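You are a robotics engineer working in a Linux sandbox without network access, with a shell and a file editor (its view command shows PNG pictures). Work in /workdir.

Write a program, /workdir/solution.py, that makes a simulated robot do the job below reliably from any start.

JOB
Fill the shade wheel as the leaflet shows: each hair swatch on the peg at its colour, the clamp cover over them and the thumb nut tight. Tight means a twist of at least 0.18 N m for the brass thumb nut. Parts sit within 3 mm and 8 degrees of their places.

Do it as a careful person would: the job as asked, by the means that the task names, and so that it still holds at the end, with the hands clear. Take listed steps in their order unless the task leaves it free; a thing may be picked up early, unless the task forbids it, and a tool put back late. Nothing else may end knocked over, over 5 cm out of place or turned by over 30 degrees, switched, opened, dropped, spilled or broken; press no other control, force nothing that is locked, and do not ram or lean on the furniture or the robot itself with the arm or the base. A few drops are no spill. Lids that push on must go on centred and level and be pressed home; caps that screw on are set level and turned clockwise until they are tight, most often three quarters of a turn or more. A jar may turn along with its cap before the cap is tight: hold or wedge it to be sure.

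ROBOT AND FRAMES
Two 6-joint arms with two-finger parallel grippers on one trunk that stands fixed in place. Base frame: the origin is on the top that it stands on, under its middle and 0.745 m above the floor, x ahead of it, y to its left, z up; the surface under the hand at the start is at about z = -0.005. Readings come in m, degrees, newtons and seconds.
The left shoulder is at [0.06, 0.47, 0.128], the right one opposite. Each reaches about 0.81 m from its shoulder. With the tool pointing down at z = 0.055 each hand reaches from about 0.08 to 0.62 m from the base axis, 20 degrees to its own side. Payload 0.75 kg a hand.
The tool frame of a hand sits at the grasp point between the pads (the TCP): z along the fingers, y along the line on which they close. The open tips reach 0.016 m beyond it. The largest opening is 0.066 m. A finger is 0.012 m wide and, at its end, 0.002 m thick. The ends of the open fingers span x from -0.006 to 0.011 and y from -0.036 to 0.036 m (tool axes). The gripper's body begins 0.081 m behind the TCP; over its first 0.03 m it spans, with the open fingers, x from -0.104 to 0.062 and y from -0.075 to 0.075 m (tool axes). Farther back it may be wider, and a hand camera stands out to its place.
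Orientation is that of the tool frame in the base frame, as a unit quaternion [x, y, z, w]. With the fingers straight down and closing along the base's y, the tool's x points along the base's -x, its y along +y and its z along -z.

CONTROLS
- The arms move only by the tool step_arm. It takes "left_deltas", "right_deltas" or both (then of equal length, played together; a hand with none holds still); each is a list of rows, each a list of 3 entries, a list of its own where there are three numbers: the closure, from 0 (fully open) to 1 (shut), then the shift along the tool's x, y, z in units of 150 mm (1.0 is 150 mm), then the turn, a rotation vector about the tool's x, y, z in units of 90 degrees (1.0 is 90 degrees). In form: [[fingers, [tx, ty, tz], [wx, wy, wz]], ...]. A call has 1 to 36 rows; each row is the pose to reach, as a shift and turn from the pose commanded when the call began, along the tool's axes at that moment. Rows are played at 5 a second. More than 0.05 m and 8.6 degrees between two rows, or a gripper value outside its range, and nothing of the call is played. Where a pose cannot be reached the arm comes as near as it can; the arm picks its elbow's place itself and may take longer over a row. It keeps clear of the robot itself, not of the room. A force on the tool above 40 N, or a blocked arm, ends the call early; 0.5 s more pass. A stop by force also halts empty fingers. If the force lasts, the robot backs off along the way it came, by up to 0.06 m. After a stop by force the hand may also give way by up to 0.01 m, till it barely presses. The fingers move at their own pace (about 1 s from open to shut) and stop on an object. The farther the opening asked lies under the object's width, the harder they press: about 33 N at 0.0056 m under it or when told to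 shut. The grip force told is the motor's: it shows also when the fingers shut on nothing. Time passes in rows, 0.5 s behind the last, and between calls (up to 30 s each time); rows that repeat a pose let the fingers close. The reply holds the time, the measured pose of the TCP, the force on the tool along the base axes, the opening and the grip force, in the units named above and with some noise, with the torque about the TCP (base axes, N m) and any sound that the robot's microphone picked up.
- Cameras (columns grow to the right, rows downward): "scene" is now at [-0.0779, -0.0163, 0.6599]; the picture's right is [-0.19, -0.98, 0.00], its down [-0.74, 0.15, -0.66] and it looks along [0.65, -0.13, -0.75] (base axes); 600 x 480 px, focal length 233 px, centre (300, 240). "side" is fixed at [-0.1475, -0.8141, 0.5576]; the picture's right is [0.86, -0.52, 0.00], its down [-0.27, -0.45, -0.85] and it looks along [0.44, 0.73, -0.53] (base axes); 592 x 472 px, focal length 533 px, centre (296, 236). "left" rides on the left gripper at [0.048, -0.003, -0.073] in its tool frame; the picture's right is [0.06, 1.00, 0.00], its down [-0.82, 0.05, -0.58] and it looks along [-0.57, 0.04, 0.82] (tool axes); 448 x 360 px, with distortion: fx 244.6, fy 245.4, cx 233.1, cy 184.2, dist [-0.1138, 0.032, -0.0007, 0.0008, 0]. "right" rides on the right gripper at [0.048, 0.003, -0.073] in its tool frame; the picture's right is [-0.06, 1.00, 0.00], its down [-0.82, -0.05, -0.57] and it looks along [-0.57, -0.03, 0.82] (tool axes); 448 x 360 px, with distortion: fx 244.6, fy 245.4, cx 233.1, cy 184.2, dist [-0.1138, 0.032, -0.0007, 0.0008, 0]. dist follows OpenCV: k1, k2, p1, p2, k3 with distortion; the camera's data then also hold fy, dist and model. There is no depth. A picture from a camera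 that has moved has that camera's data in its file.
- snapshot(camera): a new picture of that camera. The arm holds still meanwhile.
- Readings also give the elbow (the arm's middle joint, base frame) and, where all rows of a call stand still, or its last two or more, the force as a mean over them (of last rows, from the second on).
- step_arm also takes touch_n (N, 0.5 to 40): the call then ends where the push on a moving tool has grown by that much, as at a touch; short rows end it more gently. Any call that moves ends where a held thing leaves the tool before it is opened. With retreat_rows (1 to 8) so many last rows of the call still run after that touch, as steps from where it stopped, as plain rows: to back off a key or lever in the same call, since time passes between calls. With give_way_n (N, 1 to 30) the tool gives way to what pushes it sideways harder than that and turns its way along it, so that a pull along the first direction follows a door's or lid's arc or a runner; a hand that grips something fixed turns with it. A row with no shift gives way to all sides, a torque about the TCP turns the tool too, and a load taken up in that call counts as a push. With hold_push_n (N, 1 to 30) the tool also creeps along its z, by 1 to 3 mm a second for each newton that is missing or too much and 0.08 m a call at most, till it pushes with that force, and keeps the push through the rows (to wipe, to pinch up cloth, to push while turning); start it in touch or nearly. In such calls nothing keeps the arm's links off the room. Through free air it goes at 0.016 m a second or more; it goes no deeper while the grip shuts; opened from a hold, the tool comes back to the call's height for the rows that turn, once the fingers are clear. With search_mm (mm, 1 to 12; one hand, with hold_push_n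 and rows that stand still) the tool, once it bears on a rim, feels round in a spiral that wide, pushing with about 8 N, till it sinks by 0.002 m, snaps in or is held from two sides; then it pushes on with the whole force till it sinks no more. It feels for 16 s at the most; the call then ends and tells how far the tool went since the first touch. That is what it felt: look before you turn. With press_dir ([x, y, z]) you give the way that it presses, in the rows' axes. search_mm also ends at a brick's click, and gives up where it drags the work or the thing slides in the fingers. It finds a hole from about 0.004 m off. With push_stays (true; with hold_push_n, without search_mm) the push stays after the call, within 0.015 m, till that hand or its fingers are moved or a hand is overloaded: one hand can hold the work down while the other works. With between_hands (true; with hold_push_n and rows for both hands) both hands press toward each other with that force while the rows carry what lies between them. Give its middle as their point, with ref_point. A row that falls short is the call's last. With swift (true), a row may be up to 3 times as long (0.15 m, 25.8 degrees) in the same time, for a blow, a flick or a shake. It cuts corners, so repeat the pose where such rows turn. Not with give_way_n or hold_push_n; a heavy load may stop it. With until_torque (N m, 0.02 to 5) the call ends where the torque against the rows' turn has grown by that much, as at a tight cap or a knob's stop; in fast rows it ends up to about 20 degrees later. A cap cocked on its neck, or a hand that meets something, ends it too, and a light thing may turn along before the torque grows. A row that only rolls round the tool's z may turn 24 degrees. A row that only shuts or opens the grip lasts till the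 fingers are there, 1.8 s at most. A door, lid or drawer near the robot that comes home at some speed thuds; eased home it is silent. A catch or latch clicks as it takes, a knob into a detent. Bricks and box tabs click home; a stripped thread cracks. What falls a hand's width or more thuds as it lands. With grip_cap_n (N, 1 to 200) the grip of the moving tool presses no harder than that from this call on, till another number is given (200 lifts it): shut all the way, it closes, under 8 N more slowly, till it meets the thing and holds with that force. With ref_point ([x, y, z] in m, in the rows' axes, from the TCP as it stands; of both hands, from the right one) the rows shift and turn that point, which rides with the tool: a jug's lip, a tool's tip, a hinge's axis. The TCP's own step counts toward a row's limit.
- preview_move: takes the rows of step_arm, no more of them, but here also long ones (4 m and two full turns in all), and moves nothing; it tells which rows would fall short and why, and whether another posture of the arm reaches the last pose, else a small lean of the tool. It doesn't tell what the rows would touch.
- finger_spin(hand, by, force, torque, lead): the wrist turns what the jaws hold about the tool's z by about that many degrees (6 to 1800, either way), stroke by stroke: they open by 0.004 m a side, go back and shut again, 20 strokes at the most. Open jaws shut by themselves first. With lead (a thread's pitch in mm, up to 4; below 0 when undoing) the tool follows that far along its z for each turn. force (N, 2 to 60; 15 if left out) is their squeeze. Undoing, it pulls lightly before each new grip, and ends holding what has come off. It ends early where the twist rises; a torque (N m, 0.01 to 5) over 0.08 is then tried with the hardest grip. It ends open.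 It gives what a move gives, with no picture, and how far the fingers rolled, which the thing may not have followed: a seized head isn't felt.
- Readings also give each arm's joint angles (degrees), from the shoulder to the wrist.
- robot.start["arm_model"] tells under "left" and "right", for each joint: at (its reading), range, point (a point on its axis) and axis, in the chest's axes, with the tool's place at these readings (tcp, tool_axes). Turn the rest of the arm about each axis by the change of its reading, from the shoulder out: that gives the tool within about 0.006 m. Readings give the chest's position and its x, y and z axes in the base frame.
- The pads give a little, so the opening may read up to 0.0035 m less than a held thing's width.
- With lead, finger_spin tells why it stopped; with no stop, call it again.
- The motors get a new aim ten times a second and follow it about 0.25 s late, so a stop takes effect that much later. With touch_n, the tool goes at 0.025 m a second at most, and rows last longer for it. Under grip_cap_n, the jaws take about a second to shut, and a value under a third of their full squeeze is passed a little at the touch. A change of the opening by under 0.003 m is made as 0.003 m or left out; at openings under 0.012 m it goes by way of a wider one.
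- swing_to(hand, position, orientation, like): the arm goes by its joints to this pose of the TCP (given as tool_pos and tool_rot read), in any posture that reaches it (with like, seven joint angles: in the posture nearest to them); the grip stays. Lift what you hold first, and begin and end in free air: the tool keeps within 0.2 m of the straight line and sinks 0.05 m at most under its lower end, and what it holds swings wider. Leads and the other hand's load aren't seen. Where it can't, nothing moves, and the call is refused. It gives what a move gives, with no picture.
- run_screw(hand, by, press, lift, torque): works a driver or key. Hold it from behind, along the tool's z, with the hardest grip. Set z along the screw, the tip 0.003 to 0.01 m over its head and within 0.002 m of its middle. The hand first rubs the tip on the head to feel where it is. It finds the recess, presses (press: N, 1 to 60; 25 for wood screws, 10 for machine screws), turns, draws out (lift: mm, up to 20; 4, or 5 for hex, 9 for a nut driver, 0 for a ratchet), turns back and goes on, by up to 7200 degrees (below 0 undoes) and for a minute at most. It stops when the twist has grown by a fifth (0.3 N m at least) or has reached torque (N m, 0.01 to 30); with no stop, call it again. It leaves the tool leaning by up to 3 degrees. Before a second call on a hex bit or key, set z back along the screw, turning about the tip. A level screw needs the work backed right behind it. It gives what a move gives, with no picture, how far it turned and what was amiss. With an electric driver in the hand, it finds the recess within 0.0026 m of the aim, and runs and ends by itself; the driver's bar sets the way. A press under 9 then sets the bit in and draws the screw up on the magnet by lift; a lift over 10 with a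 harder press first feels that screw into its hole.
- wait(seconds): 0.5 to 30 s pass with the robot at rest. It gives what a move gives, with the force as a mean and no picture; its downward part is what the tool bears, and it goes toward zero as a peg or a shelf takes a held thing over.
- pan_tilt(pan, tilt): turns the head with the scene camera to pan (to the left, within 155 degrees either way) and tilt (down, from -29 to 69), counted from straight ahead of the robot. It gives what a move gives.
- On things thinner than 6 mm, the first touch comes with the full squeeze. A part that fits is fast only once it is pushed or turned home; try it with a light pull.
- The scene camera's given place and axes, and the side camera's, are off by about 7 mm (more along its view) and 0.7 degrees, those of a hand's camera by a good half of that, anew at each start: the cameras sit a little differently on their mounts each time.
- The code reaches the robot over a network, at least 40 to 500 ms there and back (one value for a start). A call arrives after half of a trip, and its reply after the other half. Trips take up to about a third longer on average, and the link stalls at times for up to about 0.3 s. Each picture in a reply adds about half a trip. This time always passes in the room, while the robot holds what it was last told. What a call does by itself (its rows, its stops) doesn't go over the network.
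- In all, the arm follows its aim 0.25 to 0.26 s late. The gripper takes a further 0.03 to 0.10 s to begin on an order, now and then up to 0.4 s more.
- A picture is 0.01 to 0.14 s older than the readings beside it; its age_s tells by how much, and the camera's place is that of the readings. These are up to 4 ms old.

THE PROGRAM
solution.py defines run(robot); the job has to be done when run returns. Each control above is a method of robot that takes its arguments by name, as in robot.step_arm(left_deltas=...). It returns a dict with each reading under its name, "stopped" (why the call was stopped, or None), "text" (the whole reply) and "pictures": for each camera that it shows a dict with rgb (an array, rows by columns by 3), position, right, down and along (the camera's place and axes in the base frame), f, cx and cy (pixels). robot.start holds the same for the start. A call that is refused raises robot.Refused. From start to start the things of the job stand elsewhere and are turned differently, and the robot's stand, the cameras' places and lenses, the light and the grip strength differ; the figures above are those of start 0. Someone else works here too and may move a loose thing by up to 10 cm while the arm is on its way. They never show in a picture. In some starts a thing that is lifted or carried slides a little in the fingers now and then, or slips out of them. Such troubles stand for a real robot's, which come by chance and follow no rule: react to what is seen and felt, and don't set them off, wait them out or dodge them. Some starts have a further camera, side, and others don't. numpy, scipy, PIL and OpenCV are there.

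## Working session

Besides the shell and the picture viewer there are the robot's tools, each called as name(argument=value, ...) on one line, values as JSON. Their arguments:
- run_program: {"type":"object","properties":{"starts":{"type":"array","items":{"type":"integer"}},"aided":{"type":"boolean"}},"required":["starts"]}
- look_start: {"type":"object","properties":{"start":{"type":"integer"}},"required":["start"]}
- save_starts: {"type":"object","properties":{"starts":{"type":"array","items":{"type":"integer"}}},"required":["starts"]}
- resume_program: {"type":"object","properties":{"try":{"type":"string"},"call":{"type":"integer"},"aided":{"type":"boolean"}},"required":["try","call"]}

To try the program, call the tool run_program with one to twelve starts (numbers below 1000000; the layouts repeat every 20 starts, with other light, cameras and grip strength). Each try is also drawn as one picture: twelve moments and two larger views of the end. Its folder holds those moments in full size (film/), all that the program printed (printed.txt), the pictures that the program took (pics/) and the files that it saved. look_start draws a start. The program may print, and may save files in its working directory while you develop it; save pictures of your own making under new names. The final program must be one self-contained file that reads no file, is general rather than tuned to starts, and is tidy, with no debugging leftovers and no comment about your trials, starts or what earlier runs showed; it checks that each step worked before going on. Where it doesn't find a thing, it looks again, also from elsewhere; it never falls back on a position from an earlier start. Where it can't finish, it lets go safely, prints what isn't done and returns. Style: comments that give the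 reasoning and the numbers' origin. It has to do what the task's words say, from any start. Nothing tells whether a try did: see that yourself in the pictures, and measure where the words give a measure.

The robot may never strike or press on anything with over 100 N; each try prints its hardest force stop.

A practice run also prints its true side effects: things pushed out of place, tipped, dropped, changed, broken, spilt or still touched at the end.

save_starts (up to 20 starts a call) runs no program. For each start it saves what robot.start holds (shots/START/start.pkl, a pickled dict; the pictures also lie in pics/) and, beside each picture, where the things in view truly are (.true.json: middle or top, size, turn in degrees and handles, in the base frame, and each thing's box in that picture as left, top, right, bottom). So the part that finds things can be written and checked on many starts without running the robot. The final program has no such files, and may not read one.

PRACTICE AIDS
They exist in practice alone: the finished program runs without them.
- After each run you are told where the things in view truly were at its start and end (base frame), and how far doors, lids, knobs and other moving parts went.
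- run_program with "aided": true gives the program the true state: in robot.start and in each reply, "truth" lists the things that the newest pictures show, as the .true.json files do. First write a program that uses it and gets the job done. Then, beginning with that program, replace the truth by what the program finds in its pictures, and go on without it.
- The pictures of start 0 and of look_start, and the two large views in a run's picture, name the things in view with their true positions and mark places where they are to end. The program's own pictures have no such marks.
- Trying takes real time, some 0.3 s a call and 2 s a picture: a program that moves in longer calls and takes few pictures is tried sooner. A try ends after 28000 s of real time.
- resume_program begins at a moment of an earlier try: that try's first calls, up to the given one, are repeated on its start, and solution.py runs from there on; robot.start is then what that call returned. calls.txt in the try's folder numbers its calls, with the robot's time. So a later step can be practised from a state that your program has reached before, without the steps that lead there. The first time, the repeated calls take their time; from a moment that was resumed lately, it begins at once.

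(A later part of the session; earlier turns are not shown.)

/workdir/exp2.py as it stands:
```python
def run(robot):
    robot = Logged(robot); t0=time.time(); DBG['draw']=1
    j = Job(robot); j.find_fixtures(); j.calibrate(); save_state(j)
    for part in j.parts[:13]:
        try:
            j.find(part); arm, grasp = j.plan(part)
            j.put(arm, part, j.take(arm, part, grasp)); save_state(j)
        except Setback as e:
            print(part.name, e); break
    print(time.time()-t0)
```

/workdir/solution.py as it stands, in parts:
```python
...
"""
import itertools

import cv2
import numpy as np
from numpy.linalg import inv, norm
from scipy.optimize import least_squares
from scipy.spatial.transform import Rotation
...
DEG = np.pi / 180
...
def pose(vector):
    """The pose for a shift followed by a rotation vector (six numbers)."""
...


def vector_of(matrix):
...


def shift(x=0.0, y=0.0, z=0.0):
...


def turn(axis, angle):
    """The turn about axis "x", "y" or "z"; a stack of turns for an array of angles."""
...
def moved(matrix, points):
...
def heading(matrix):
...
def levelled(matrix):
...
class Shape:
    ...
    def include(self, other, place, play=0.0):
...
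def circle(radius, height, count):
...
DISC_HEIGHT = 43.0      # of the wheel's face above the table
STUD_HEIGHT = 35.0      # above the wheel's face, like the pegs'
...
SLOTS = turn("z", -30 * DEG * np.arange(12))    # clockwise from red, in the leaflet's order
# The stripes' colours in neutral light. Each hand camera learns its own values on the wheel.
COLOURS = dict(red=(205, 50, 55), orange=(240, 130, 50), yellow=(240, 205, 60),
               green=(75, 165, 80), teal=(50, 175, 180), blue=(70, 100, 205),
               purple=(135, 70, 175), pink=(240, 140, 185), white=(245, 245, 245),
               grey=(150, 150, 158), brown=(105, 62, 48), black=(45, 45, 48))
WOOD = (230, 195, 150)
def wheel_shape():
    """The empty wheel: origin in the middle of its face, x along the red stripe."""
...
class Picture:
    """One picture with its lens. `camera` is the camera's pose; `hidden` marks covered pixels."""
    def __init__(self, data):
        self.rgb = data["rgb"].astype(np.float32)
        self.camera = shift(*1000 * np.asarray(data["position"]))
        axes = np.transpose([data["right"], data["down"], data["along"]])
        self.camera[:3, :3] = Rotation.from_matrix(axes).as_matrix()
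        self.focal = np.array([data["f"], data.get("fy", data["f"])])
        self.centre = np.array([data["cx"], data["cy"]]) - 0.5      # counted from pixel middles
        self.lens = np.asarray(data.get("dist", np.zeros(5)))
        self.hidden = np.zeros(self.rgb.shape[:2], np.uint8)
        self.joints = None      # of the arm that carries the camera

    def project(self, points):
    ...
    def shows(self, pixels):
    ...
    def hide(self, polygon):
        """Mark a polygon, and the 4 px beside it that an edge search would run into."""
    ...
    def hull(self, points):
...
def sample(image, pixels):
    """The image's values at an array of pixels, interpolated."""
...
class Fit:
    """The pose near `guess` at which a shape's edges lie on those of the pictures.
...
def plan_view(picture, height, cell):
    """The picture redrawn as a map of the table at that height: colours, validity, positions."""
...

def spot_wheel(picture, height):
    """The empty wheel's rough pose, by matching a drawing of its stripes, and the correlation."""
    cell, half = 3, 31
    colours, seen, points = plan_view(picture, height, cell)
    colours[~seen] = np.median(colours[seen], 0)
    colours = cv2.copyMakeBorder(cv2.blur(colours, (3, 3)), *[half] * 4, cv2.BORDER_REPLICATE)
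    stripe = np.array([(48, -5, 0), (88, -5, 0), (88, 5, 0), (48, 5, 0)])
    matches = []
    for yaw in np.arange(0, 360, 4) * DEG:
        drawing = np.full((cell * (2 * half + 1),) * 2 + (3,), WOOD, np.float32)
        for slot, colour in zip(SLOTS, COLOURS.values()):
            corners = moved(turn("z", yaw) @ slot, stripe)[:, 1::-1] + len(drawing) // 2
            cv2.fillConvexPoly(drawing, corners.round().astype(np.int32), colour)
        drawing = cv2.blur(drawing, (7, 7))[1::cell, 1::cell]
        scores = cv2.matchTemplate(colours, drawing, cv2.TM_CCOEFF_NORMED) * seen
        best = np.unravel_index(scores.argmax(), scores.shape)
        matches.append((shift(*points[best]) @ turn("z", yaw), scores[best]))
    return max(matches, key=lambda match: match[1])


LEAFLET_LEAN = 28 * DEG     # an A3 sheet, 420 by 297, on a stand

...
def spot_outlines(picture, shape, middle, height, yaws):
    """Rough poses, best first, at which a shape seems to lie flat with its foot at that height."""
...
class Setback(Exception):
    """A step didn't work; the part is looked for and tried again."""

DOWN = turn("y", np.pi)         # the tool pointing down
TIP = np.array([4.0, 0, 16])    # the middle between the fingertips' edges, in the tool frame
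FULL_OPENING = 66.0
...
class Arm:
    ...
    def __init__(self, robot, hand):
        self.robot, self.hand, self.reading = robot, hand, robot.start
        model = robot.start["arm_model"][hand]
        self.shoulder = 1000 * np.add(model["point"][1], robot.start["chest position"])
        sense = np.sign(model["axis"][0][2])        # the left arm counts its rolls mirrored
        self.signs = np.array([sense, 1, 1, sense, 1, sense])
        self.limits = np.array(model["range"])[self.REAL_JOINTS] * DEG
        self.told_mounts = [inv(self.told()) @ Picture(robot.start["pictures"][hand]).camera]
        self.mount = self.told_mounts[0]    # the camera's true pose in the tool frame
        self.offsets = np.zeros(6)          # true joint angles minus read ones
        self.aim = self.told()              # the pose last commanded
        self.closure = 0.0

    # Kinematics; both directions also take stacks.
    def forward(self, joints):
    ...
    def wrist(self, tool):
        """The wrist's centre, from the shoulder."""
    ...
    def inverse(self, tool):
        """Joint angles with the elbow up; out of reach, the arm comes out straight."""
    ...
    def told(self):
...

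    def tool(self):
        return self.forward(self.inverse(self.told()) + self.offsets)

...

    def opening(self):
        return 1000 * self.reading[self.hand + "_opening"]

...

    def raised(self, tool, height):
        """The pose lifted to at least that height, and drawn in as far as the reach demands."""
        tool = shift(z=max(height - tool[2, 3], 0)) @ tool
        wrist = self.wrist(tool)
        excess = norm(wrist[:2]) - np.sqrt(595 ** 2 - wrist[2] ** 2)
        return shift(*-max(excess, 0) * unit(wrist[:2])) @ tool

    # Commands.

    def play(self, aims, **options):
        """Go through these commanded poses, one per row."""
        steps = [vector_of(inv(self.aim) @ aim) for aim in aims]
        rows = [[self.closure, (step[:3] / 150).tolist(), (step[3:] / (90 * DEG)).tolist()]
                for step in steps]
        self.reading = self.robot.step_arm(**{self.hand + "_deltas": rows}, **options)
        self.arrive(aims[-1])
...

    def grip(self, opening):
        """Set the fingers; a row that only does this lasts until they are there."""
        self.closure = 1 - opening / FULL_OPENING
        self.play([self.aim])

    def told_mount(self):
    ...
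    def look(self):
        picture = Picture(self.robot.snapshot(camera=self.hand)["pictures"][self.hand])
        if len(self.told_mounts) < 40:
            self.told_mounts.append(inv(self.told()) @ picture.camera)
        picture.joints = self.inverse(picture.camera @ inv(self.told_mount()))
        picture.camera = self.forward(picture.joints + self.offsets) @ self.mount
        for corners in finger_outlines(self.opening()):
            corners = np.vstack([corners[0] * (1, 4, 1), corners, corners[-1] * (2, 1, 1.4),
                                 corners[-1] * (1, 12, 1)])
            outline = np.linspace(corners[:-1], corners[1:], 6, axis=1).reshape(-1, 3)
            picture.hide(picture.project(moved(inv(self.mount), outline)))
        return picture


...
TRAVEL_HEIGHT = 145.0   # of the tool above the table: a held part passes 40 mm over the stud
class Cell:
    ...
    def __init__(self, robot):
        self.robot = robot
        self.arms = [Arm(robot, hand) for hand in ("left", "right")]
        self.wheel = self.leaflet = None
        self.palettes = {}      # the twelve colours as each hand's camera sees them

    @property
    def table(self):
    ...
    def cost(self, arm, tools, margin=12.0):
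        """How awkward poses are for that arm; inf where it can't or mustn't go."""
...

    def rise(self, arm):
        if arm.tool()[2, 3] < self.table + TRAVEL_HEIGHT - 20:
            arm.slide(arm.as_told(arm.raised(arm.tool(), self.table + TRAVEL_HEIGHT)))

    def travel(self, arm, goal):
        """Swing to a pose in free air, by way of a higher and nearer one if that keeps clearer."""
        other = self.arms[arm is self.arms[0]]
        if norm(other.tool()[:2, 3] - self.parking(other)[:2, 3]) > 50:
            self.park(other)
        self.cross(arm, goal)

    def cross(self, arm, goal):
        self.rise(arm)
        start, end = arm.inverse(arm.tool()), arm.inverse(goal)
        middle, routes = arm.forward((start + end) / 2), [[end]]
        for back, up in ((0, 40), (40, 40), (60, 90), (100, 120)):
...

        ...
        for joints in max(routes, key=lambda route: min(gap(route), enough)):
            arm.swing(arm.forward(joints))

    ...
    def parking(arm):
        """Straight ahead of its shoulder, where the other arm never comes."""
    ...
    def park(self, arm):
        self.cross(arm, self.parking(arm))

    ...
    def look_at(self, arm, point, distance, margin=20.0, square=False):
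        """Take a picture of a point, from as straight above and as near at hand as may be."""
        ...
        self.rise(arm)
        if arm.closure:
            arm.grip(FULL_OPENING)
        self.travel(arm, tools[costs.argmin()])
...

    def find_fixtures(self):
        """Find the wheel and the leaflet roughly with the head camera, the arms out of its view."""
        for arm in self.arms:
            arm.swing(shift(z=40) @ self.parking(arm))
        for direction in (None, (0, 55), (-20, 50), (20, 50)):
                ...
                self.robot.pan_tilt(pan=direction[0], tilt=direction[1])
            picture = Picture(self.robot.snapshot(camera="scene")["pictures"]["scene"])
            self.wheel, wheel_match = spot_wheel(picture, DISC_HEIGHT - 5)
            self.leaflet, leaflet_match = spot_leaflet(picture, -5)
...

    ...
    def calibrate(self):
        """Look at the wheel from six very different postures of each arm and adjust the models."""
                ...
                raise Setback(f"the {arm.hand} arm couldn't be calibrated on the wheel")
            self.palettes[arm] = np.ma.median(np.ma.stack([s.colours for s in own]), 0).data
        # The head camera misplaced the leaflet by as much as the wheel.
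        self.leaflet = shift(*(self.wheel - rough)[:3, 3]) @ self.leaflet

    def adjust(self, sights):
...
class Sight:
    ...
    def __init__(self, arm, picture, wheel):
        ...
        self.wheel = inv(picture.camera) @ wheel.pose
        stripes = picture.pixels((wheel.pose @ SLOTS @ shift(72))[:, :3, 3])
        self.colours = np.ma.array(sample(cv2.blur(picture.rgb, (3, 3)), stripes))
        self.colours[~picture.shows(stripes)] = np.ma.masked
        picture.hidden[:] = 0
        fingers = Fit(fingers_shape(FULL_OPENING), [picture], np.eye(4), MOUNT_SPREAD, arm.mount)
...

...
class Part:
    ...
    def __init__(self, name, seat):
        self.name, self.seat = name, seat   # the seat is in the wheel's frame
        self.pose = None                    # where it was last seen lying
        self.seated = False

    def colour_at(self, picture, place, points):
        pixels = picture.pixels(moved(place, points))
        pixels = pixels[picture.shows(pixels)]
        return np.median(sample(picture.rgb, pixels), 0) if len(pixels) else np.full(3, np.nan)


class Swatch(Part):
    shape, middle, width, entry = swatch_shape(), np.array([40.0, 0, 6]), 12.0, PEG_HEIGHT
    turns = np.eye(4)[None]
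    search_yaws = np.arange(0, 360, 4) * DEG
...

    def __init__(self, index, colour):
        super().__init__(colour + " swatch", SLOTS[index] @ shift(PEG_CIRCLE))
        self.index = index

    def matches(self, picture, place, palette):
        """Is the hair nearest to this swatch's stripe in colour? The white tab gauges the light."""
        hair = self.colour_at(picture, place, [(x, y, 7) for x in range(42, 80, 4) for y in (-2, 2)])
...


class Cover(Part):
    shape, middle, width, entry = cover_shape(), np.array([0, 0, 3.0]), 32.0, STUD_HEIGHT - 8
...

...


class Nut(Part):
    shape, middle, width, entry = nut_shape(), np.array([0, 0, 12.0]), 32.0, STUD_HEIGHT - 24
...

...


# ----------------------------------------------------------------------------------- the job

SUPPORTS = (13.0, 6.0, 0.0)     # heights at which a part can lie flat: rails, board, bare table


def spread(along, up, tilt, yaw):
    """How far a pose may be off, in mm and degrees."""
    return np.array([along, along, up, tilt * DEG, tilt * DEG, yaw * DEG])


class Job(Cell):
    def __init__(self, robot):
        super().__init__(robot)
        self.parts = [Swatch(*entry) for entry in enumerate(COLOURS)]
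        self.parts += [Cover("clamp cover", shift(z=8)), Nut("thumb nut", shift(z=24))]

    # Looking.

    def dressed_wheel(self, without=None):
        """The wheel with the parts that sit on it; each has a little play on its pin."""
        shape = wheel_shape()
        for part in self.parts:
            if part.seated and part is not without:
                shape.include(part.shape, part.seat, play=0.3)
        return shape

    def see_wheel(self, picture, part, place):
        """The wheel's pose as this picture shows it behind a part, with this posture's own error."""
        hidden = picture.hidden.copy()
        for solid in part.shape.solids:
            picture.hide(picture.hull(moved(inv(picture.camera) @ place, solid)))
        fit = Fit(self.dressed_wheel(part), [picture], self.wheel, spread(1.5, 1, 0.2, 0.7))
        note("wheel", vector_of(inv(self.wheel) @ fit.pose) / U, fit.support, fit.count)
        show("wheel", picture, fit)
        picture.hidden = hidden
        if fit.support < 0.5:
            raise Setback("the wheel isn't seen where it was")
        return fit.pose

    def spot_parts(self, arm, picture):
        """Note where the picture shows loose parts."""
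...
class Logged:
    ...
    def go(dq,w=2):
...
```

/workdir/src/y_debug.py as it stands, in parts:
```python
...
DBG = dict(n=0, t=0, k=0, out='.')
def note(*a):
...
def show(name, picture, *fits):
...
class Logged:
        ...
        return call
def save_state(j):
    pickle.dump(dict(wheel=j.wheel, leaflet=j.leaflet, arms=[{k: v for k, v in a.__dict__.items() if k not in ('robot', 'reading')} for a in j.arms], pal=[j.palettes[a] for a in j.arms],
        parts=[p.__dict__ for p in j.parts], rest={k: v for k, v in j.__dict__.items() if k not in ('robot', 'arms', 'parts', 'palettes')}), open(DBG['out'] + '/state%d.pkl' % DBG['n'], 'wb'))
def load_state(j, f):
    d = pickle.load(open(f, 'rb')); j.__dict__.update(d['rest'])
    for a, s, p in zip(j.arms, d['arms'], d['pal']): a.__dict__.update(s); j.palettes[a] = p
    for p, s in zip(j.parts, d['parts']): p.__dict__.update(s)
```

```bash
cd /workdir && cp -r src src_v1 && python3 - <<'EOF'
import re
def sub(f,a,b,cnt=1):
    s=open(f).read(); assert a in s,(f,a); open(f,'w').write(s.replace(a,b,cnt))
def cut(f,a,b,new):
    s=open(f).read(); i=s.index(a); k=s.index(b,i); open(f,'w').write(s[:i]+new+s[k:])
open('ed.py','w').write('''def sub(f,a,b,cnt=1):
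    s=open(f).read(); assert a in s,(f,a); open(f,'w').write(s.replace(a,b,cnt))
def cut(f,a,b,new):
    s=open(f).read(); i=s.index(a); k=s.index(b,i) if b else len(s); open(f,'w').write(s[:i]+new+s[k:])
A,B,C,D,E,F,G,H=['src/'+n+'.py' for n in 'a_geometry b_shapes c_vision d_find e_arm f_cell g_parts h_job'.split()]
''')
from ed import *
sub(A,'import least_squares','import least_squares, linear_sum_assignment')
sub(B,'''white=(245, 245, 245),
               grey=(150, 150, 158), brown=(105, 62, 48), black=(45, 45, 48))''','''white=(245, 242, 232),
               grey=(140, 140, 142), brown=(105, 64, 42), black=(40, 40, 40))''')
sub(B,"# The stripes' colours in neutral light. Each hand camera learns its own values on the wheel.","# The colours of the stripes and of the hair, as the cameras show them in neutral light.")
# ---- finding
cut(D,'def spot_wheel','LEAFLET_LEAN =','''def spot_wheel(picture, height, filled=0):
    """The rough pose of the wheel with so many swatches on it, and how well its drawing matches."""
    cell, half = 3, 31
    colours, seen, points = plan_view(picture, height, cell)
    colours[~seen] = np.median(colours[seen], 0)
    colours = cv2.copyMakeBorder(cv2.blur(colours, (3, 3)), *[half] * 4, cv2.BORDER_REPLICATE)
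    bars = [(slot, 48, 88, 5, colour) for slot, colour in zip(SLOTS, COLOURS.values())]
    for slot, *_, colour in bars[:filled]:
        bars += [(slot, 44, 69, 6, COLOURS["white"]), (slot, 69, 124, 7, colour)]
    matches = []
    for yaw in np.arange(0, 360, 4) * DEG:
        drawing = np.full((cell * (2 * half + 1),) * 2 + (3,), WOOD, np.float32)
        for slot, inner, outer, side, colour in bars:
            bar = [(inner, -side, 0), (outer, -side, 0), (outer, side, 0), (inner, side, 0)]
            corners = moved(turn("z", yaw) @ slot, bar)[:, 1::-1] + len(drawing) // 2
            cv2.fillConvexPoly(drawing, corners.round().astype(np.int32), colour)
        drawing = cv2.blur(drawing, (7, 7))[1::cell, 1::cell]
        scores = cv2.matchTemplate(colours, drawing, cv2.TM_CCOEFF_NORMED) * seen
        best = np.unravel_index(scores.argmax(), scores.shape)
        matches.append((shift(*points[best]) @ turn("z", yaw), scores[best]))
    return max(matches, key=lambda match: match[1])


''')
open(D,'a').write('''
def spot_bare_table(picture, table, radius):
    """Points with nothing but wood within that radius. Most of the map is wood, so that is its median."""
    cell = 5
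    colours, seen, points = plan_view(picture, table, cell)
    tone = np.log(cv2.blur(colours, (2, 2)) + 20)
    tone -= np.median(tone[seen], 0)
    light = tone.mean(2)
    bare = seen & (abs(light) < 0.45) & (norm(tone - light[..., None], axis=2) < 0.15)  # past the grain
    room = cell * cv2.distanceTransform(np.pad(bare, 1).astype(np.uint8), cv2.DIST_L2, 5)[1:-1, 1:-1]
    return points[::3, ::3][room[::3, ::3] > radius]

''')
# ---- arm
sub(E,'''        self.closure = 0.0
''','''        self.sag = np.zeros(6)              # commanded minus read joint angles, without friction
        self.closure = 0.0
        self.tint = np.ones(3)              # how its camera shows grey
''')
cut(E,'    def tool(self):','    def opening','''    def joints(self):
        return self.inverse(self.told())

    def tool(self):
        return self.forward(self.joints() + self.offsets)

''')
cut(E,'    # Commands.','    def grip(','''    # Commands. A joint follows its command only once that is `slack` beyond its sag, so every
    # command is put that far ahead, on the side to which the joint has to go.

    def slack(self):
        """Half of each joint's dead band, measured by reversing it; the shoulder's grows with its load."""
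        return np.array([0.15, 0.25 + 0.0018 * norm(self.wrist(self.told())[:2]), 0.48, 0.17, 0.22, 0.2]) * DEG

    def call(self, control, **arguments):
        try:
            self.reading = getattr(self.robot, control)(**arguments)
        except self.robot.Refused as refusal:
            raise Setback(f"the {self.hand} arm refused: {refusal}") from None
        self.aim = None

    def order(self, aim, control, **arguments):
        """Make a call that should end at the commanded pose `aim`, and learn the sag from it."""
        before = self.joints()
        self.call(control, **arguments)
        if self.reading["stopped"]:
            raise Setback(f"the {self.hand} arm was stopped: {self.reading['stopped']}")
        self.aim = aim
        went, lag, slack = self.joints() - before, self.inverse(aim) - self.joints(), self.slack()
        sag = np.where(abs(went) > 0.12 * DEG, lag - slack * np.sign(went),
                       np.clip(self.sag, lag - slack, lag + slack))
        # Each landing scatters by about 0.5 mm, so small moves are averaged.
        self.sag += (sag - self.sag) * (1.0 if abs(went).max() > 5 * DEG else 0.45)

    def play(self, aims):
        """Go through these commanded poses, one per row."""
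        self.settle()
        steps = [vector_of(inv(self.aim) @ aim) for aim in aims]
        rows = [[self.closure, (step[:3] / 150).tolist(), (step[3:] / (90 * DEG)).tolist()]
                for step in steps]
        self.order(aims[-1], "step_arm", **{self.hand + "_deltas": rows})

    def swing(self, joints):
        """Command joint angles; the arm goes there along a straight line in joint space."""
        aim, like = self.forward(joints), np.zeros(7)
        like[self.REAL_JOINTS] = joints * self.signs / DEG
        self.order(aim, "swing_to", hand=self.hand, position=(aim[:3, 3] / 1000).tolist(),
                   orientation=Rotation.from_matrix(aim[:3, :3]).as_quat().tolist(), like=like.tolist())

    def settle(self):
        """After a call that left the commanded pose unknown, command the arm to stay where it is."""
        if self.aim is None:
            self.swing(self.joints() + self.sag)

    def slide(self, goal, pace=15.0):
        """Move the tool straight to a pose, by `pace` a row."""
        start = self.tool()
        step = vector_of(inv(start) @ goal)
        count = int(max(norm(step[:3]) / pace, norm(step[3:]) / (4 * DEG))) + 1
        path = self.inverse(np.array([start @ pose(part) for part in np.linspace(0, step, count + 1)]))
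        sides = np.clip(np.diff(path, axis=0) / (0.1 * DEG), -1, 1)
        self.play(self.forward(path[1:] - self.offsets + self.sag + self.slack() * sides))

''')
sub(E,'''        self.play([self.aim])
''','''        self.settle()
        self.play([self.aim])

    def press(self, force, **options):
        """Push straight down with that force, without turning."""
        rows = [[self.closure, [0, 0, 0], [0, 0, 0]]] * 6
        self.call("step_arm", **{self.hand + "_deltas": rows}, hold_push_n=force,
                  press_dir=(-self.tool()[2, :3]).tolist(), **options)
''')
# ---- cell
sub(F,'''        self.palettes = {}      # the twelve colours as each hand's camera sees them
''','''        self.head_error = np.eye(4)     # the shift that puts the head camera's view right
''')
cut(F,'    def rise(self, arm):','    def travel','''    def rise(self, arm):
        """Go up to the height for travel, straight up at first to clear pins and neighbours."""
        tool = arm.tool()
        if tool[2, 3] < self.table + TRAVEL_HEIGHT - 15:
            top = arm.raised(tool, self.table + TRAVEL_HEIGHT)
            if norm((top - tool)[:2, 3]) > 1:
                arm.slide(arm.raised(tool, tool[2, 3] + 20))
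            arm.slide(top)

''')
sub(F,'arm.swing(arm.forward(joints))','arm.swing(joints - arm.offsets)')
sub(F,'arm.swing(shift(z=40) @ self.parking(arm))','arm.swing(arm.inverse(shift(z=40) @ self.parking(arm)))')
sub(F,'''            self.palettes[arm] = np.ma.median(np.ma.stack([s.colours for s in own]), 0).data
        # The head camera misplaced the leaflet by as much as the wheel.
        self.leaflet = shift(*(self.wheel - rough)[:3, 3]) @ self.leaflet
''','''            arm.tint = np.median([sight.grey / sight.grey.mean() for sight in own], 0)
        self.head_error = shift(*(self.wheel - rough)[:3, 3])
        self.leaflet = self.head_error @ self.leaflet
''')
cut(F,'        stripes = picture.pixels((wheel.pose','        picture.hidden[:] = 0','''        stripe = moved(wheel.pose @ SLOTS[list(COLOURS).index("grey")], np.outer(range(60, 85, 3), X))
        self.grey = np.median(sample(picture.rgb, picture.pixels(stripe)), 0) + 1
''')
sub(F,'''    def find_fixtures(self):''','''    def overview(self):
        picture = Picture(self.robot.snapshot(camera="scene")["pictures"]["scene"])
        picture.camera = self.head_error @ picture.camera
        return picture

    def find_fixtures(self):''')
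sub(F,'''            picture = Picture(self.robot.snapshot(camera="scene")["pictures"]["scene"])
            self.wheel,''','''            picture = self.overview()
            self.wheel,''')
# ---- parts
cut(G,'''        self.pose = None ''','class Swatch','''        self.seated = False

    @staticmethod
    def colours_at(picture, place, points):
        """The picture's colours at points of the part, darkest first; black if none shows."""
        pixels = picture.pixels(moved(place, points))
        colours = sample(picture.rgb, pixels)[picture.shows(pixels)] / picture.tint
        return colours[np.argsort(colours.sum(1))] if len(colours) > 3 else np.ones((4, 3))


''')
cut(G,'''    def matches(self, picture, place, palette):
        """Is the hair''','class Cover','''    def mismatch(self, picture, place):
        """The squared misfit of the hair's colour, at the best mix of shade and gloss.

        Its darker flanks are used, as its back glares. The white tab gauges the light.
        """
        hair = self.colours_at(picture, place, [(x, y * min(x, 65) / 34, 7)
                                                for x in range(42, 82, 4) for y in range(-4, 5)])
        tab = np.median(self.colours_at(picture, place, [(x, 0, 8) for x in range(6, 31, 2)]))
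        hair = hair[len(hair) // 7:len(hair) * 4 // 9].mean(0) * 255 / max(tab, 1)
        shade, gloss = np.mgrid[-4:3:0.2, -1:4:0.2].reshape(2, -1, 1)     # in usual spreads
        model = 0.8 * np.exp(0.22 * shade) * (self.colour + 20 * (1 + gloss))
        misses = np.hstack([(model - hair) / (0.035 * hair.max() + 1), shade, gloss])
        return np.sum(misses ** 2, 1).min() if tab > 120 else np.inf


''')
sub(G,'self.index = index','self.index, self.colour = index, np.array(COLOURS[colour])')
cut(G,'''    def matches(self, picture, place, palette):
        colour =''','class Nut','''    def mismatch(self, picture, place):
        colour = np.median(self.colours_at(picture, place, circle(32, 3, 24)), 0)
        return 0 if colour.max() < 215 and np.ptp(colour) < 40 else np.inf      # it is grey


''')
cut(G,'''    def matches(self, picture, place, palette):
        """Brass''',None,'''    def mismatch(self, picture, place):
        """Brass shows on the top or, when that glares, on the knurled side."""
        points = np.vstack([circle(10, 16, 12), circle(15, 8, 24)])
        red, _, blue = self.colours_at(picture, place, points).T
        return 0 if np.mean(red > 1.9 * blue + 10) > 0.15 else np.inf

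''')
sub(C,'''        self.joints = None      # of the arm that carries the camera
''','''        self.joints = self.tint = None      # given by the arm that carries the camera
''')
sub(E,'''        picture.camera = self.forward(picture.joints + self.offsets) @ self.mount
''','''        picture.camera = self.forward(picture.joints + self.offsets) @ self.mount
        picture.tint = self.tint
''')
open(H,'w').write('''
# ----------------------------------------------------------------------------------- the job

MISMATCH_LIMIT = 30.0   # a swatch scores up to about 15 for its own colour


def spread(along, up, tilt, yaw):
    """How far a pose may be off, in mm and degrees."""
    return np.array([along, along, up, tilt * DEG, tilt * DEG, yaw * DEG])


def tilt_of(matrix):
    return np.arccos(np.clip(matrix[2, 2], -1, 1))


class Sighting:
    """Something that lies about, and how ill it matches each part."""

    def __init__(self, place, mismatches):
        self.place, self.mismatches = place, mismatches


class Load:
    """A part in the fingers: its pose in the tool frame, and where it was taken from."""

    def __init__(self, arm, part, held, origin):
        self.arm, self.part, self.held, self.origin = arm, part, held, origin

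    def gripped(self):
        return abs(self.arm.opening() - self.part.width + 1.5) < 3      # the pads give 1.5 mm

    def place(self):
        return self.arm.tool() @ self.held

    def look(self):
        """Take a picture and measure in it how the part sits in the fingers."""
        picture, arm = self.arm.look(), self.arm
        # The fingers fix it sideways; in their plane it may have slid, usually not at all.
        still, slid = (Fit(self.part.shape, [picture], self.held,
                           (slide, 0.7, slide, DEG, 2 * slide * DEG, DEG), arm.mount) for slide in (0.8, 4))
        fit = slid if slid.count > still.count + 2 else still
        note("held", vector_of(inv(self.held) @ fit.pose) / U, fit.support, still.count, slid.count, arm.opening())
        show("held", picture, fit)
        if fit.support < 0.5 or not self.gripped():
            raise Setback("it isn't in the fingers as it should be")
        self.held = fit.pose
        return picture


class Job(Cell):
    def __init__(self, robot):
        super().__init__(robot)
        self.parts = [Swatch(*entry) for entry in enumerate(COLOURS)]
        self.parts += [Cover("clamp cover", shift(z=8)), Nut("thumb nut", shift(z=24))]
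        self.sightings = []
        self.lost_at = None     # where the part in work was last known to be
        self.sweep = 0          # counts the views of the sweep over the table
        self.load = None

    def loose_parts(self):
        return [part for part in self.parts if not part.seated]

    # Looking.

    def see_wheel(self, picture, part=None, place=None):
        """The wheel's pose as this picture shows it behind a part, with this posture's own error."""
        shape, hidden = wheel_shape(), picture.hidden.copy()
        for other in self.parts:
            if other.seated and other is not part:
                shape.include(other.shape, other.seat, play=0.3)    # each has play on its pin
        for solid in part.shape.solids if part else []:
            picture.hide(picture.hull(moved(inv(picture.camera) @ place, solid)))
        close = spread(1.5, 1, 0.2, 0.7)
        fits = [Fit(shape, [picture], self.wheel, close)]
        if fits[0].support < 0.7:       # it may have been pushed, or moved by someone
            filled = sum(other.seated for other in self.parts[:12])
            for guess in (self.wheel, spot_wheel(picture, self.wheel[2, 3], filled)[0]):
                guess = Fit(shape, [picture], guess, spread(4, 1, 0.2, 3)).pose
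                fits.append(Fit(shape, [picture], levelled(guess), close))
        fit = max(fits, key=lambda fit: fit.count)
        note("wheel", vector_of(inv(self.wheel) @ fit.pose) / U, [round(f.support, 2) for f in fits], fit.count)
        show("wheel", picture, fit)
        picture.hidden = hidden
        if fit.support < 0.6 or fit.count < 40:
            raise WheelLost("the wheel isn't where it was")
        self.wheel = shift(*fit.pose[:2, 3], self.wheel[2, 3]) @ turn("z", heading(fit.pose))
        return fit.pose

    def find_wheel(self, arm):
        for distance in (280, 330, 240):
            with suppress(WheelLost):
                return self.see_wheel(self.look_at(arm, self.wheel[:3, 3], distance))
        raise Setback("the wheel wasn't found again")

    def spot_parts(self, picture, heights):
        """Note the loose parts that the picture shows lying about so high above the table."""
        picture.hide(picture.hull(moved(inv(picture.camera) @ self.leaflet, [
            (0, y, z) for y in np.linspace(-220, 220, 9) for z in (10, 150, 300)])))
        for kind, height in itertools.product({type(part) for part in self.loose_parts()}, heights):
            for guess in spot_outlines(picture, kind.shape, kind.middle, self.table + height,
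                                       kind.search_yaws):
                fit = Fit(kind.shape, [picture], guess, spread(2, 5, 0.5, 2))
                if 0.45 < fit.support <= 0.7:       # it may lie aslant
                    fit = Fit(kind.shape, [picture], fit.pose, spread(3, 8, 8, 2))
                if fit.support > 0.7 and fit.count >= 22:
                    self.record(picture, kind, fit.pose)
                    show("spot%d" % len(self.sightings), picture, fit) if DBG.get('draw', 0) > 1 else 0

    def record(self, picture, kind, place):
        def same(other):
            return norm(moved(place, kind.middle) - moved(other, kind.middle)) < 12

        sighting = Sighting(place, np.array([
            part.mismatch(picture, place) if isinstance(part, kind) else np.inf for part in self.parts]))
        note("sighting", kind.__name__, vector_of(place) / U, [(self.parts[i].name[:6], round(float(sighting.mismatches[i]), 1)) for i in np.argsort(sighting.mismatches)[:2]])
        if sighting.mismatches.min() < MISMATCH_LIMIT and not any(
                same(self.wheel @ part.seat) for part in self.parts if part.seated):
            self.sightings = [old for old in self.sightings if not same(old.place)] + [sighting]

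    def identify(self, part, sure=True):
        """The part's sighting, if any. All are matched to the loose parts at once, because grey,
        white and black differ only by lightness; to be `sure`, such rivals must have been seen too."""
        loose = [index for index, other in enumerate(self.parts) if not other.seated]
        costs = np.reshape([sighting.mismatches[loose] for sighting in self.sightings], (-1, len(loose)))
        rows = {column: row for row, column in zip(*linear_sum_assignment(np.minimum(costs, MISMATCH_LIMIT)))
                if costs[row, column] < MISMATCH_LIMIT}
        own = loose.index(self.parts.index(part))
        if own not in rows:
            return None
        rivals = np.flatnonzero(costs[rows[own]] < costs[rows[own], own] + 6)
        return self.sightings[rows[own]] if not sure or set(rivals) <= set(rows) else None

    def find(self, part):
        """Look where the part was lost, then sweep the table round the wheel, until it is seen."""
        sweep = [(x, y) for x in (0, 110, -130) for y in (-290, 290, 0)] + [(-40, -480), (-40, 480)]
        clues = [] if self.lost_at is None else [self.lost_at[:2] + (x, 0) for x in (0, 90, -90)]
        for view in range(len(clues) + len(sweep)):
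            if self.identify(part):
                break
            if view < len(clues):
                point = np.r_[clues[view], self.table]
            else:
                point = np.r_[self.wheel[:2, 3] + sweep[self.sweep % len(sweep)], self.table]
                self.sweep += 1
            arm = min(self.arms, key=lambda arm: norm(point - arm.shoulder))
            with suppress(Setback):
                picture = self.look_at(arm, point, 310, square=True)
                self.spot_parts(picture, (8, DISC_HEIGHT + 6) if clues else (8,))
        sighting = self.identify(part, sure=False)
        if not sighting:
            raise Setback("it wasn't found")
        return sighting

    # Planning.

    def grasp_costs(self, arm, part, places, grasps):
        """The cost of grasps at places, for each of the part's like turns (last axis)."""
        tools = places[..., None, :, :] @ part.turns @ grasps[..., None, :, :]
        above = shift(z=part.entry + 12) @ tools
        return np.maximum(self.cost(arm, tools, 8), self.cost(arm, above))

    def plan(self, part, place, detour):
        """The arm and grasp for taking the part, and a place on the table if it has to be taken
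        anew from there. `detour` is how much easier that must be to be worth it."""
        taking, putting = (np.array([self.grasp_costs(arm, part, at, part.grasps).min(1) for arm in self.arms])
                           + part.dislike / 2 for at in (place, self.wheel @ part.seat))
        note("plan", part.name, (taking + putting).min(), taking.min(), putting.min())
        if not np.isfinite(taking.min() + putting.min()):
            raise Setback("it or its seat is out of reach")

        def best(costs):
            which, grasp = np.unravel_index(costs.argmin(), costs.shape)
            note("  grasp", self.arms[which].hand, part.WAYS[grasp] if isinstance(part, Swatch) else grasp)
            return self.arms[which], part.grasps[grasp]
        if (taking + putting).min() <= taking.min() + putting.min() + detour:
            return *best(taking + putting), None
        return *best(taking), self.meeting_place(part, [best(taking), best(putting)])

    def meeting_place(self, part, holds):
        """A pose on the bare table that suits both of the given arms and grasps."""
        for arm in self.arms:
            self.park(arm)
        points = spot_bare_table(self.overview(), self.table, 65)   # half a swatch and 18 mm
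        points = points[norm(points[:, :2] - self.wheel[:2, 3], axis=1) > 180]
        places = np.reshape([shift(*point) @ turn("z", yaw) @ shift(-part.middle[0]) for point in points
                             for yaw in part.search_yaws[::6]], (-1, 4, 4))
        # Near the trunk and in the middle, the arms are as they were when calibrated.
        costs = norm(places[:, :2, 3] - (200, 0), axis=1) / 200
        for arm, grasp in holds:
            costs += self.grasp_costs(arm, part, places, grasp).min(1)
        if not np.isfinite(costs).any():
            raise Setback("there is no room to hand it over")
        note("meeting", vector_of(places[costs.argmin()]) / U, costs.min(), len(points))
        return places[costs.argmin()]

    def best_turn(self, arm, part, place, grasp):
        way = norm(arm.inverse(place @ part.turns @ grasp) - arm.inverse(arm.tool()), axis=1)
        return part.turns[np.argmin(self.grasp_costs(arm, part, place, grasp) + 0.2 * way)]

    # Handling.

    def hover(self, arm, goal, height):
        """Come down to that height over a pose, from far enough above to learn the sag on the way."""
        self.travel(arm, arm.raised(shift(z=height + 30) @ goal, self.table + TRAVEL_HEIGHT))
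        arm.slide(arm.raised(goal, goal[2, 3] + height))

    @staticmethod
    def approach(arm, point, target, tolerance, tries):
        """Bring a point of the tool over a target and down to it; gives what is still missing.

        The tool isn't turned, as small turns are followed in jerks.
        """
        miss = target - moved(arm.tool(), point)
        for _ in range(tries):
            arm.slide(shift(*miss) @ arm.tool(), pace=6)
            miss = target - moved(arm.tool(), point)
            note("   at", target[2], miss, np.array(arm.reading[arm.hand + "_contact_force"]), arm.sag / DEG)
            if norm(miss[:2]) < tolerance and miss[2] > -1.2:
                break
        return miss

    @staticmethod
    def relocate(arm, part, place, along, up):
        picture = arm.look()
        flat = Fit(part.shape, [picture], levelled(place), spread(along, up, 0.3, 2))
        aslant = Fit(part.shape, [picture], place, spread(along, up, 6, 2))
        fit = aslant if aslant.count > flat.count + 4 else flat
        note("relocate", vector_of(inv(place) @ fit.pose) / U, fit.support, flat.count, aslant.count, part.mismatch(picture, fit.pose))
        show("part", picture, fit)
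        if fit.support < 0.6 or isinstance(part, Swatch) and part.mismatch(picture, fit.pose) > MISMATCH_LIMIT:
            raise Setback("it isn't where it was")
        return fit.pose

    def take(self, arm, part, sighting, grasp):
        self.sightings.remove(sighting)
        self.lost_at = moved(sighting.place, part.middle)
        place = sighting.place @ self.best_turn(arm, part, sighting.place, grasp)
        arm.closure = 1 - (part.width + 22) / FULL_OPENING
        self.hover(arm, place @ grasp, 50)
        place = self.relocate(arm, part, place, 3, 6)
        arm.slide(shift(z=16) @ place @ grasp)
        place = self.relocate(arm, part, place, 1.5, 2)
        miss = self.approach(arm, TIP, moved(place @ grasp, TIP), 1.3, 3)
        if miss[2] < -3:
            raise Setback("the fingers didn't get down beside it")
        held = inv(arm.tool()) @ place
        held[1, 3] = 0      # the fingers centre it
        arm.grip(0)
        load = Load(arm, part, held, place)
        load.look()
        self.load = load
        self.rise(arm)

    def release(self):
        load, self.load = self.load, None
        self.lost_at = moved(load.place(), load.part.middle)
        load.arm.grip(load.part.width + 14)
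        load.arm.slide(load.arm.raised(load.arm.tool(), load.arm.tool()[2, 3] + 45))

    def lay(self, place):
        """Set the held part down on something flat."""
        load, arm, part = self.load, self.load.arm, self.load.part
        place = place @ self.best_turn(arm, part, place, inv(load.held))
        self.hover(arm, place @ inv(load.held), 14)
        with suppress(Setback):
            load.look()
        self.approach(arm, moved(load.held, part.middle), moved(place, part.middle) - 0.5 * Z, 4, 1)
        self.release()
        self.sightings.append(Sighting(place, np.where(np.equal(self.parts, part), 0, np.inf)))

    def observe(self, seat):
        """Measure the held part and the wheel in one picture; gives the seat's pose."""
        picture = self.load.look()
        return self.see_wheel(picture, self.load.part, self.load.place()) @ seat

    def thread(self):
        """Bring the held part over its pin and onto it; gives the seat's pose."""
        load, arm, part = self.load, self.load.arm, self.load.part
        goal = None
        for _ in range(7):
            try:
                if goal is None:
                    seat = part.seat @ self.best_turn(arm, part, self.wheel @ part.seat, inv(load.held))
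                    self.hover(arm, self.wheel @ seat @ inv(load.held), STUD_HEIGHT + 10 - seat[2, 3])
                goal = self.observe(seat)
                if norm((goal - load.place())[:2, 3]) > 15:     # the wheel has been moved
                    goal = None
                    continue
                arm.slide(shift(z=part.entry + 8) @ goal @ inv(load.held))
                goal = self.observe(seat)
                miss = self.approach(arm, load.held[:3, 3], goal[:3, 3] + (part.entry + 2.5) * Z, 0.6, 5)
                if norm(miss[:2]) < 1.2:
                    miss = self.approach(arm, load.held[:3, 3], goal[:3, 3] + (part.entry - 3.5) * Z, 1.0, 2)
                    if not isinstance(part, Swatch):
                        DBG['hook'](self)
                    goal = self.observe(seat)
                    off = (inv(goal) @ load.place())[:3, 3]
                    note("THREAD", vector_of(inv(goal) @ load.place()) / U)
                    if norm(off[:2]) < 1.7 and off[2] < part.entry - 1.5:
                        return goal
                arm.slide(shift(z=10) @ arm.tool())
            except WheelLost:
                self.find_wheel(arm)
                goal = None
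        raise Setback("it doesn't go onto its pin")

    def put(self):
        load, arm, part = self.load, self.load.arm, self.load.part
        goal = self.thread()
        self.approach(arm, load.held[:3, 3], goal[:3, 3] + 0.5 * Z, 1.0, 1)
        self.release()
        picture = arm.look()
        goal = self.see_wheel(picture, part, goal) @ part.seat
        fit = Fit(part.shape, [picture], goal, spread(1.5, 3, 2, 2))
        off = inv(goal) @ fit.pose
        show("seated", picture, fit)
        note("SEATED", part.name, vector_of(off) / U, fit.support, fit.count)
        if fit.support < 0.6 or norm(off[:2, 3]) > 2 or off[2, 3] > 3 or tilt_of(off) > 4 * DEG:
            raise Setback("it didn't come to lie in its place")
        part.seated, self.lost_at = True, None

    def recover(self):
        """Free the hands after a setback; a part that is still held goes back where it came from."""
        if self.load:
            self.lost_at = self.load.arm.tool()[:3, 3]
            with suppress(Setback):
                self.load.arm.grip(0)
                if self.load.gripped():
                    self.lay(self.load.origin)
            self.load = None
        for arm in self.arms:
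            with suppress(Setback):
                if arm.closure == 1:
                    arm.grip(min(arm.opening() + 16, FULL_OPENING))
                self.rise(arm)

    def fit(self, part):
        for attempt in range(8):
            try:
                sighting = self.find(part)
                arm, grasp, meeting = self.plan(part, sighting.place, 4 if attempt < 2 else 1)
                self.take(arm, part, sighting, grasp)
                if meeting is None:
                    return self.put()
                self.lay(meeting)
            except Setback as setback:
                print(f"{part.name}: {setback}")
                note("SETBACK", part.name, setback)
                self.recover()
        raise Setback(f"the {part.name} couldn't be fitted")

''')
sub(E,'DOWN = turn','''class WheelLost(Setback):
    """A picture that should show the wheel doesn't."""


DOWN = turn''')
sub(A,'import itertools\n','import itertools\nfrom contextlib import suppress\n')
sub(F,'''        if arm.closure:
            arm.grip(FULL_OPENING)''','''        if 0 < arm.closure < 1:     # empty fingers go out of the view
            arm.grip(FULL_OPENING)''')
sub(F,'''        if norm(other.tool()[:2, 3] - self.parking(other)[:2, 3]) > 50:
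            self.park(other)
''','''        self.park(other)
''')
sub(F,'''        self.cross(arm, self.parking(arm))''','''        if norm(arm.tool()[:3, 3] - self.parking(arm)[:3, 3]) > 70:
            self.cross(arm, self.parking(arm))''')
cut('src/y_debug.py','def save_state',None,'''def save_state(j):
    L = j.load
    pickle.dump(dict(arms=[{k: v for k, v in a.__dict__.items() if k not in ('robot', 'reading')} | dict(reading={k: v for k, v in dict(a.reading).items() if k != 'pictures'}) for a in j.arms], seated=[p.seated for p in j.parts], sight=[s.__dict__ for s in j.sightings],
        load=L and (j.arms.index(L.arm), j.parts.index(L.part), L.held, L.origin), n=DBG['n'],
        rest={k: v for k, v in j.__dict__.items() if k not in ('robot', 'arms', 'parts', 'sightings', 'load')}), open(DBG['out'] + '/state%d.pkl' % DBG['n'], 'wb'))
def load_state(j, f):
    d = pickle.loads(f) if isinstance(f, bytes) else pickle.load(open(f, 'rb')); j.__dict__.update(d['rest']); DBG['n'] = d['n']
    for a, s in zip(j.arms, d['arms']): a.__dict__.update(s)
    for p, s in zip(j.parts, d['seated']): p.seated = s
    j.sightings = [Sighting(**s) for s in d['sight']]; L = d['load']
    j.load = L and Load(j.arms[L[0]], j.parts[L[1]], L[2], L[3])
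DBG['hook'] = lambda j: None
''')
open('exp2.py','w').write('''def run(robot):
    robot = Logged(robot); t0=time.time(); DBG['draw']=1; DBG['hook']=save_state
    j = Job(robot); j.find_fixtures(); j.calibrate(); save_state(j)
    try:
        for part in j.parts[:13]:
            j.fit(part); save_state(j)
        part=j.parts[13]; s=j.find(part); arm,grasp,m=j.plan(part,s.place,4); j.take(arm,part,s,grasp); save_state(j)
    except Setback as e:
        print(part.name, e)
    print(time.time()-t0)
''')
EOF
cat src/[a-y]_*.py exp2.py > solution.py; python3 -m pyflakes solution.py 2>&1 | head; python3 -c "import solution"; python3 --version; rm -f groups1.pkl wheelviews.pkl; df -h . | tail -1; du -sh runs
```

```text
python3.13: No module named pyflakes
Python 3.13.15
/dev/vda        252G  1.9G   80G   3% /
375M	runs
```

run_program(starts=[0,3], aided=true)

```text
start 0: the program ran to its end; ended at 629 s after 532 calls; force stops 0; side effects: none; picture: runs/014_start0/film.png
truly, at the start (base frame, m): shade wheel stand middle [0.273, -0.068, 0.034], turned 86.0 degrees; red hair swatch middle [0.265, -0.307, 0.012], turned -7.0 degrees; orange hair swatch middle [0.247, -0.456, 0.012], turned -7.0 degrees; yellow hair swatch middle [0.29, 0.218, 0.012], turned -4.0 degrees; green hair swatch middle [0.242, -0.506, 0.012], turned -7.0 degrees; teal hair swatch middle [0.3, 0.368, 0.012], turned -4.0 degrees; blue hair swatch middle [0.284, 0.119, 0.012], turned -4.0 degrees; purple hair swatch middle [0.259, -0.357, 0.012], turned -7.0 degrees; pink hair swatch middle [0.293, 0.268, 0.012], turned -4.0 degrees; white hair swatch middle [0.27, -0.258, 0.012], turned -7.0 degrees; grey hair swatch middle [0.253, -0.407, 0.012], turned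 -7.0 degrees; brown hair swatch middle [0.296, 0.318, 0.012], turned -4.0 degrees; black hair swatch middle [0.287, 0.168, 0.012], turned -4.0 degrees; clamp cover middle [0.407, 0.176, 0.009], turned -94.0 degrees; brass thumb nut middle [0.381, -0.336, 0.009], turned -97.0 degrees; cream parts board middle [0.345, 0.24, 0.001], turned -94.0 degrees
truly, at the end (base frame, m): shade wheel stand middle [0.272, -0.068, 0.034], turned 86.0 degrees; red hair swatch middle [0.196, -0.062, 0.043], turned 176.0 degrees; orange hair swatch middle [0.208, -0.025, 0.043], turned 146.0 degrees; yellow hair swatch middle [0.238, 0.0, 0.043], turned 117.0 degrees; green hair swatch middle [0.277, 0.008, 0.043], turned 86.0 degrees; teal hair swatch middle [0.315, -0.004, 0.043], turned 57.0 degrees; blue hair swatch middle [0.342, -0.035, 0.043], turned 26.0 degrees; purple hair swatch middle [0.349, -0.073, 0.043], turned -4.0 degrees; pink hair swatch middle [0.336, -0.112, 0.043], turned -35.0 degrees; white hair swatch middle [0.307, -0.137, 0.043], turned -63.0 degrees; grey hair swatch middle [0.268, -0.145, 0.043], turned -93.0 degrees; brown hair swatch middle [0.23, -0.132, 0.043], turned -123.0 degrees; black hair swatch middle [0.287, 0.168, 0.012], turned -4.0 degrees; clamp cover middle [0.407, 0.176, 0.009], turned -94.0 degrees; brass thumb nut middle [0.381, -0.336, 0.009], turned -97.0 degrees; green parts board middle [0.309, -0.388, 0.001], turned -97.0 degrees
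blue swatch: it isn't where it was
brown swatch: it didn't come to lie in its place
brown swatch: it didn't come to lie in its place
brown swatch: it didn't come to lie in its place
brown swatch: it didn't come to lie in its place
brown swatch: it didn't come to lie in its place
brown swatch: it didn't come to lie in its place
brown swatch: it didn't come to lie in its place
brown swatch: it didn't come to lie in its place
brown swatch the brown swatch couldn't be fitted
640.4347598552704

start 3: the program ran to its end; ended at 728 s after 491 calls; force stops 0; side effects: none; picture: runs/014_start3/film.png
truly, at the start (base frame, m): shade wheel stand middle [0.309, -0.118, 0.031], turned -176.0 degrees; red hair swatch middle [0.261, -0.309, 0.009], turned -5.0 degrees; orange hair swatch middle [0.248, -0.458, 0.009], turned -5.0 degrees; yellow hair swatch middle [0.301, 0.218, 0.009], turned -13.0 degrees; green hair swatch middle [0.244, -0.508, 0.009], turned -5.0 degrees; teal hair swatch middle [0.334, 0.364, 0.009], turned -13.0 degrees; blue hair swatch middle [0.28, 0.12, 0.009], turned -13.0 degrees; purple hair swatch middle [0.257, -0.358, 0.009], turned -5.0 degrees; pink hair swatch middle [0.312, 0.266, 0.009], turned -13.0 degrees; white hair swatch middle [0.265, -0.259, 0.009], turned -5.0 degrees; grey hair swatch middle [0.252, -0.408, 0.009], turned -5.0 degrees; brown hair swatch middle [0.323, 0.315, 0.009], turned -13.0 degrees; black hair swatch middle [0.291, 0.169, 0.009], turned -13.0 degrees; clamp cover middle [0.415, 0.119, 0.006], turned -126.0 degrees; brass thumb nut middle [0.397, -0.292, 0.006], turned 34.0 degrees; cream parts board middle [0.359, 0.23, -0.001], turned -103.0 degrees
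truly, at the end (base frame, m): shade wheel stand middle [0.308, -0.118, 0.031], turned -176.0 degrees; red hair swatch middle [0.314, -0.195, 0.04], turned -86.0 degrees; orange hair swatch middle [0.274, -0.187, 0.04], turned -118.0 degrees; yellow hair swatch middle [0.245, -0.161, 0.04], turned -146.0 degrees; green hair swatch middle [0.232, -0.123, 0.04], turned -177.0 degrees; teal hair swatch middle [0.24, -0.085, 0.04], turned 154.0 degrees; blue hair swatch middle [0.266, -0.054, 0.04], turned 123.0 degrees; purple hair swatch middle [0.303, -0.041, 0.04], turned 94.0 degrees; pink hair swatch middle [0.343, -0.05, 0.04], turned 63.0 degrees; white hair swatch middle [0.372, -0.076, 0.04], turned 34.0 degrees; grey hair swatch middle [0.386, -0.114, 0.04], turned 4.0 degrees; brown hair swatch middle [0.378, -0.152, 0.04], turned -26.0 degrees; black hair swatch middle [0.291, 0.169, 0.009], turned -13.0 degrees; clamp cover middle [0.415, 0.119, 0.006], turned -126.0 degrees; brass thumb nut middle [0.397, -0.292, 0.006], turned 34.0 degrees; shade wheel leaflet middle [0.591, -0.132, 0.125], turned -93.0 degrees
brown swatch: it didn't come to lie in its place
brown swatch: it didn't come to lie in its place
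brown swatch: it didn't come to lie in its place
brown swatch: it didn't come to lie in its place
brown swatch: it didn't come to lie in its place
brown swatch: it didn't come to lie in its place
brown swatch: it didn't come to lie in its place
brown swatch the brown swatch couldn't be fitted
712.9478771686554
```

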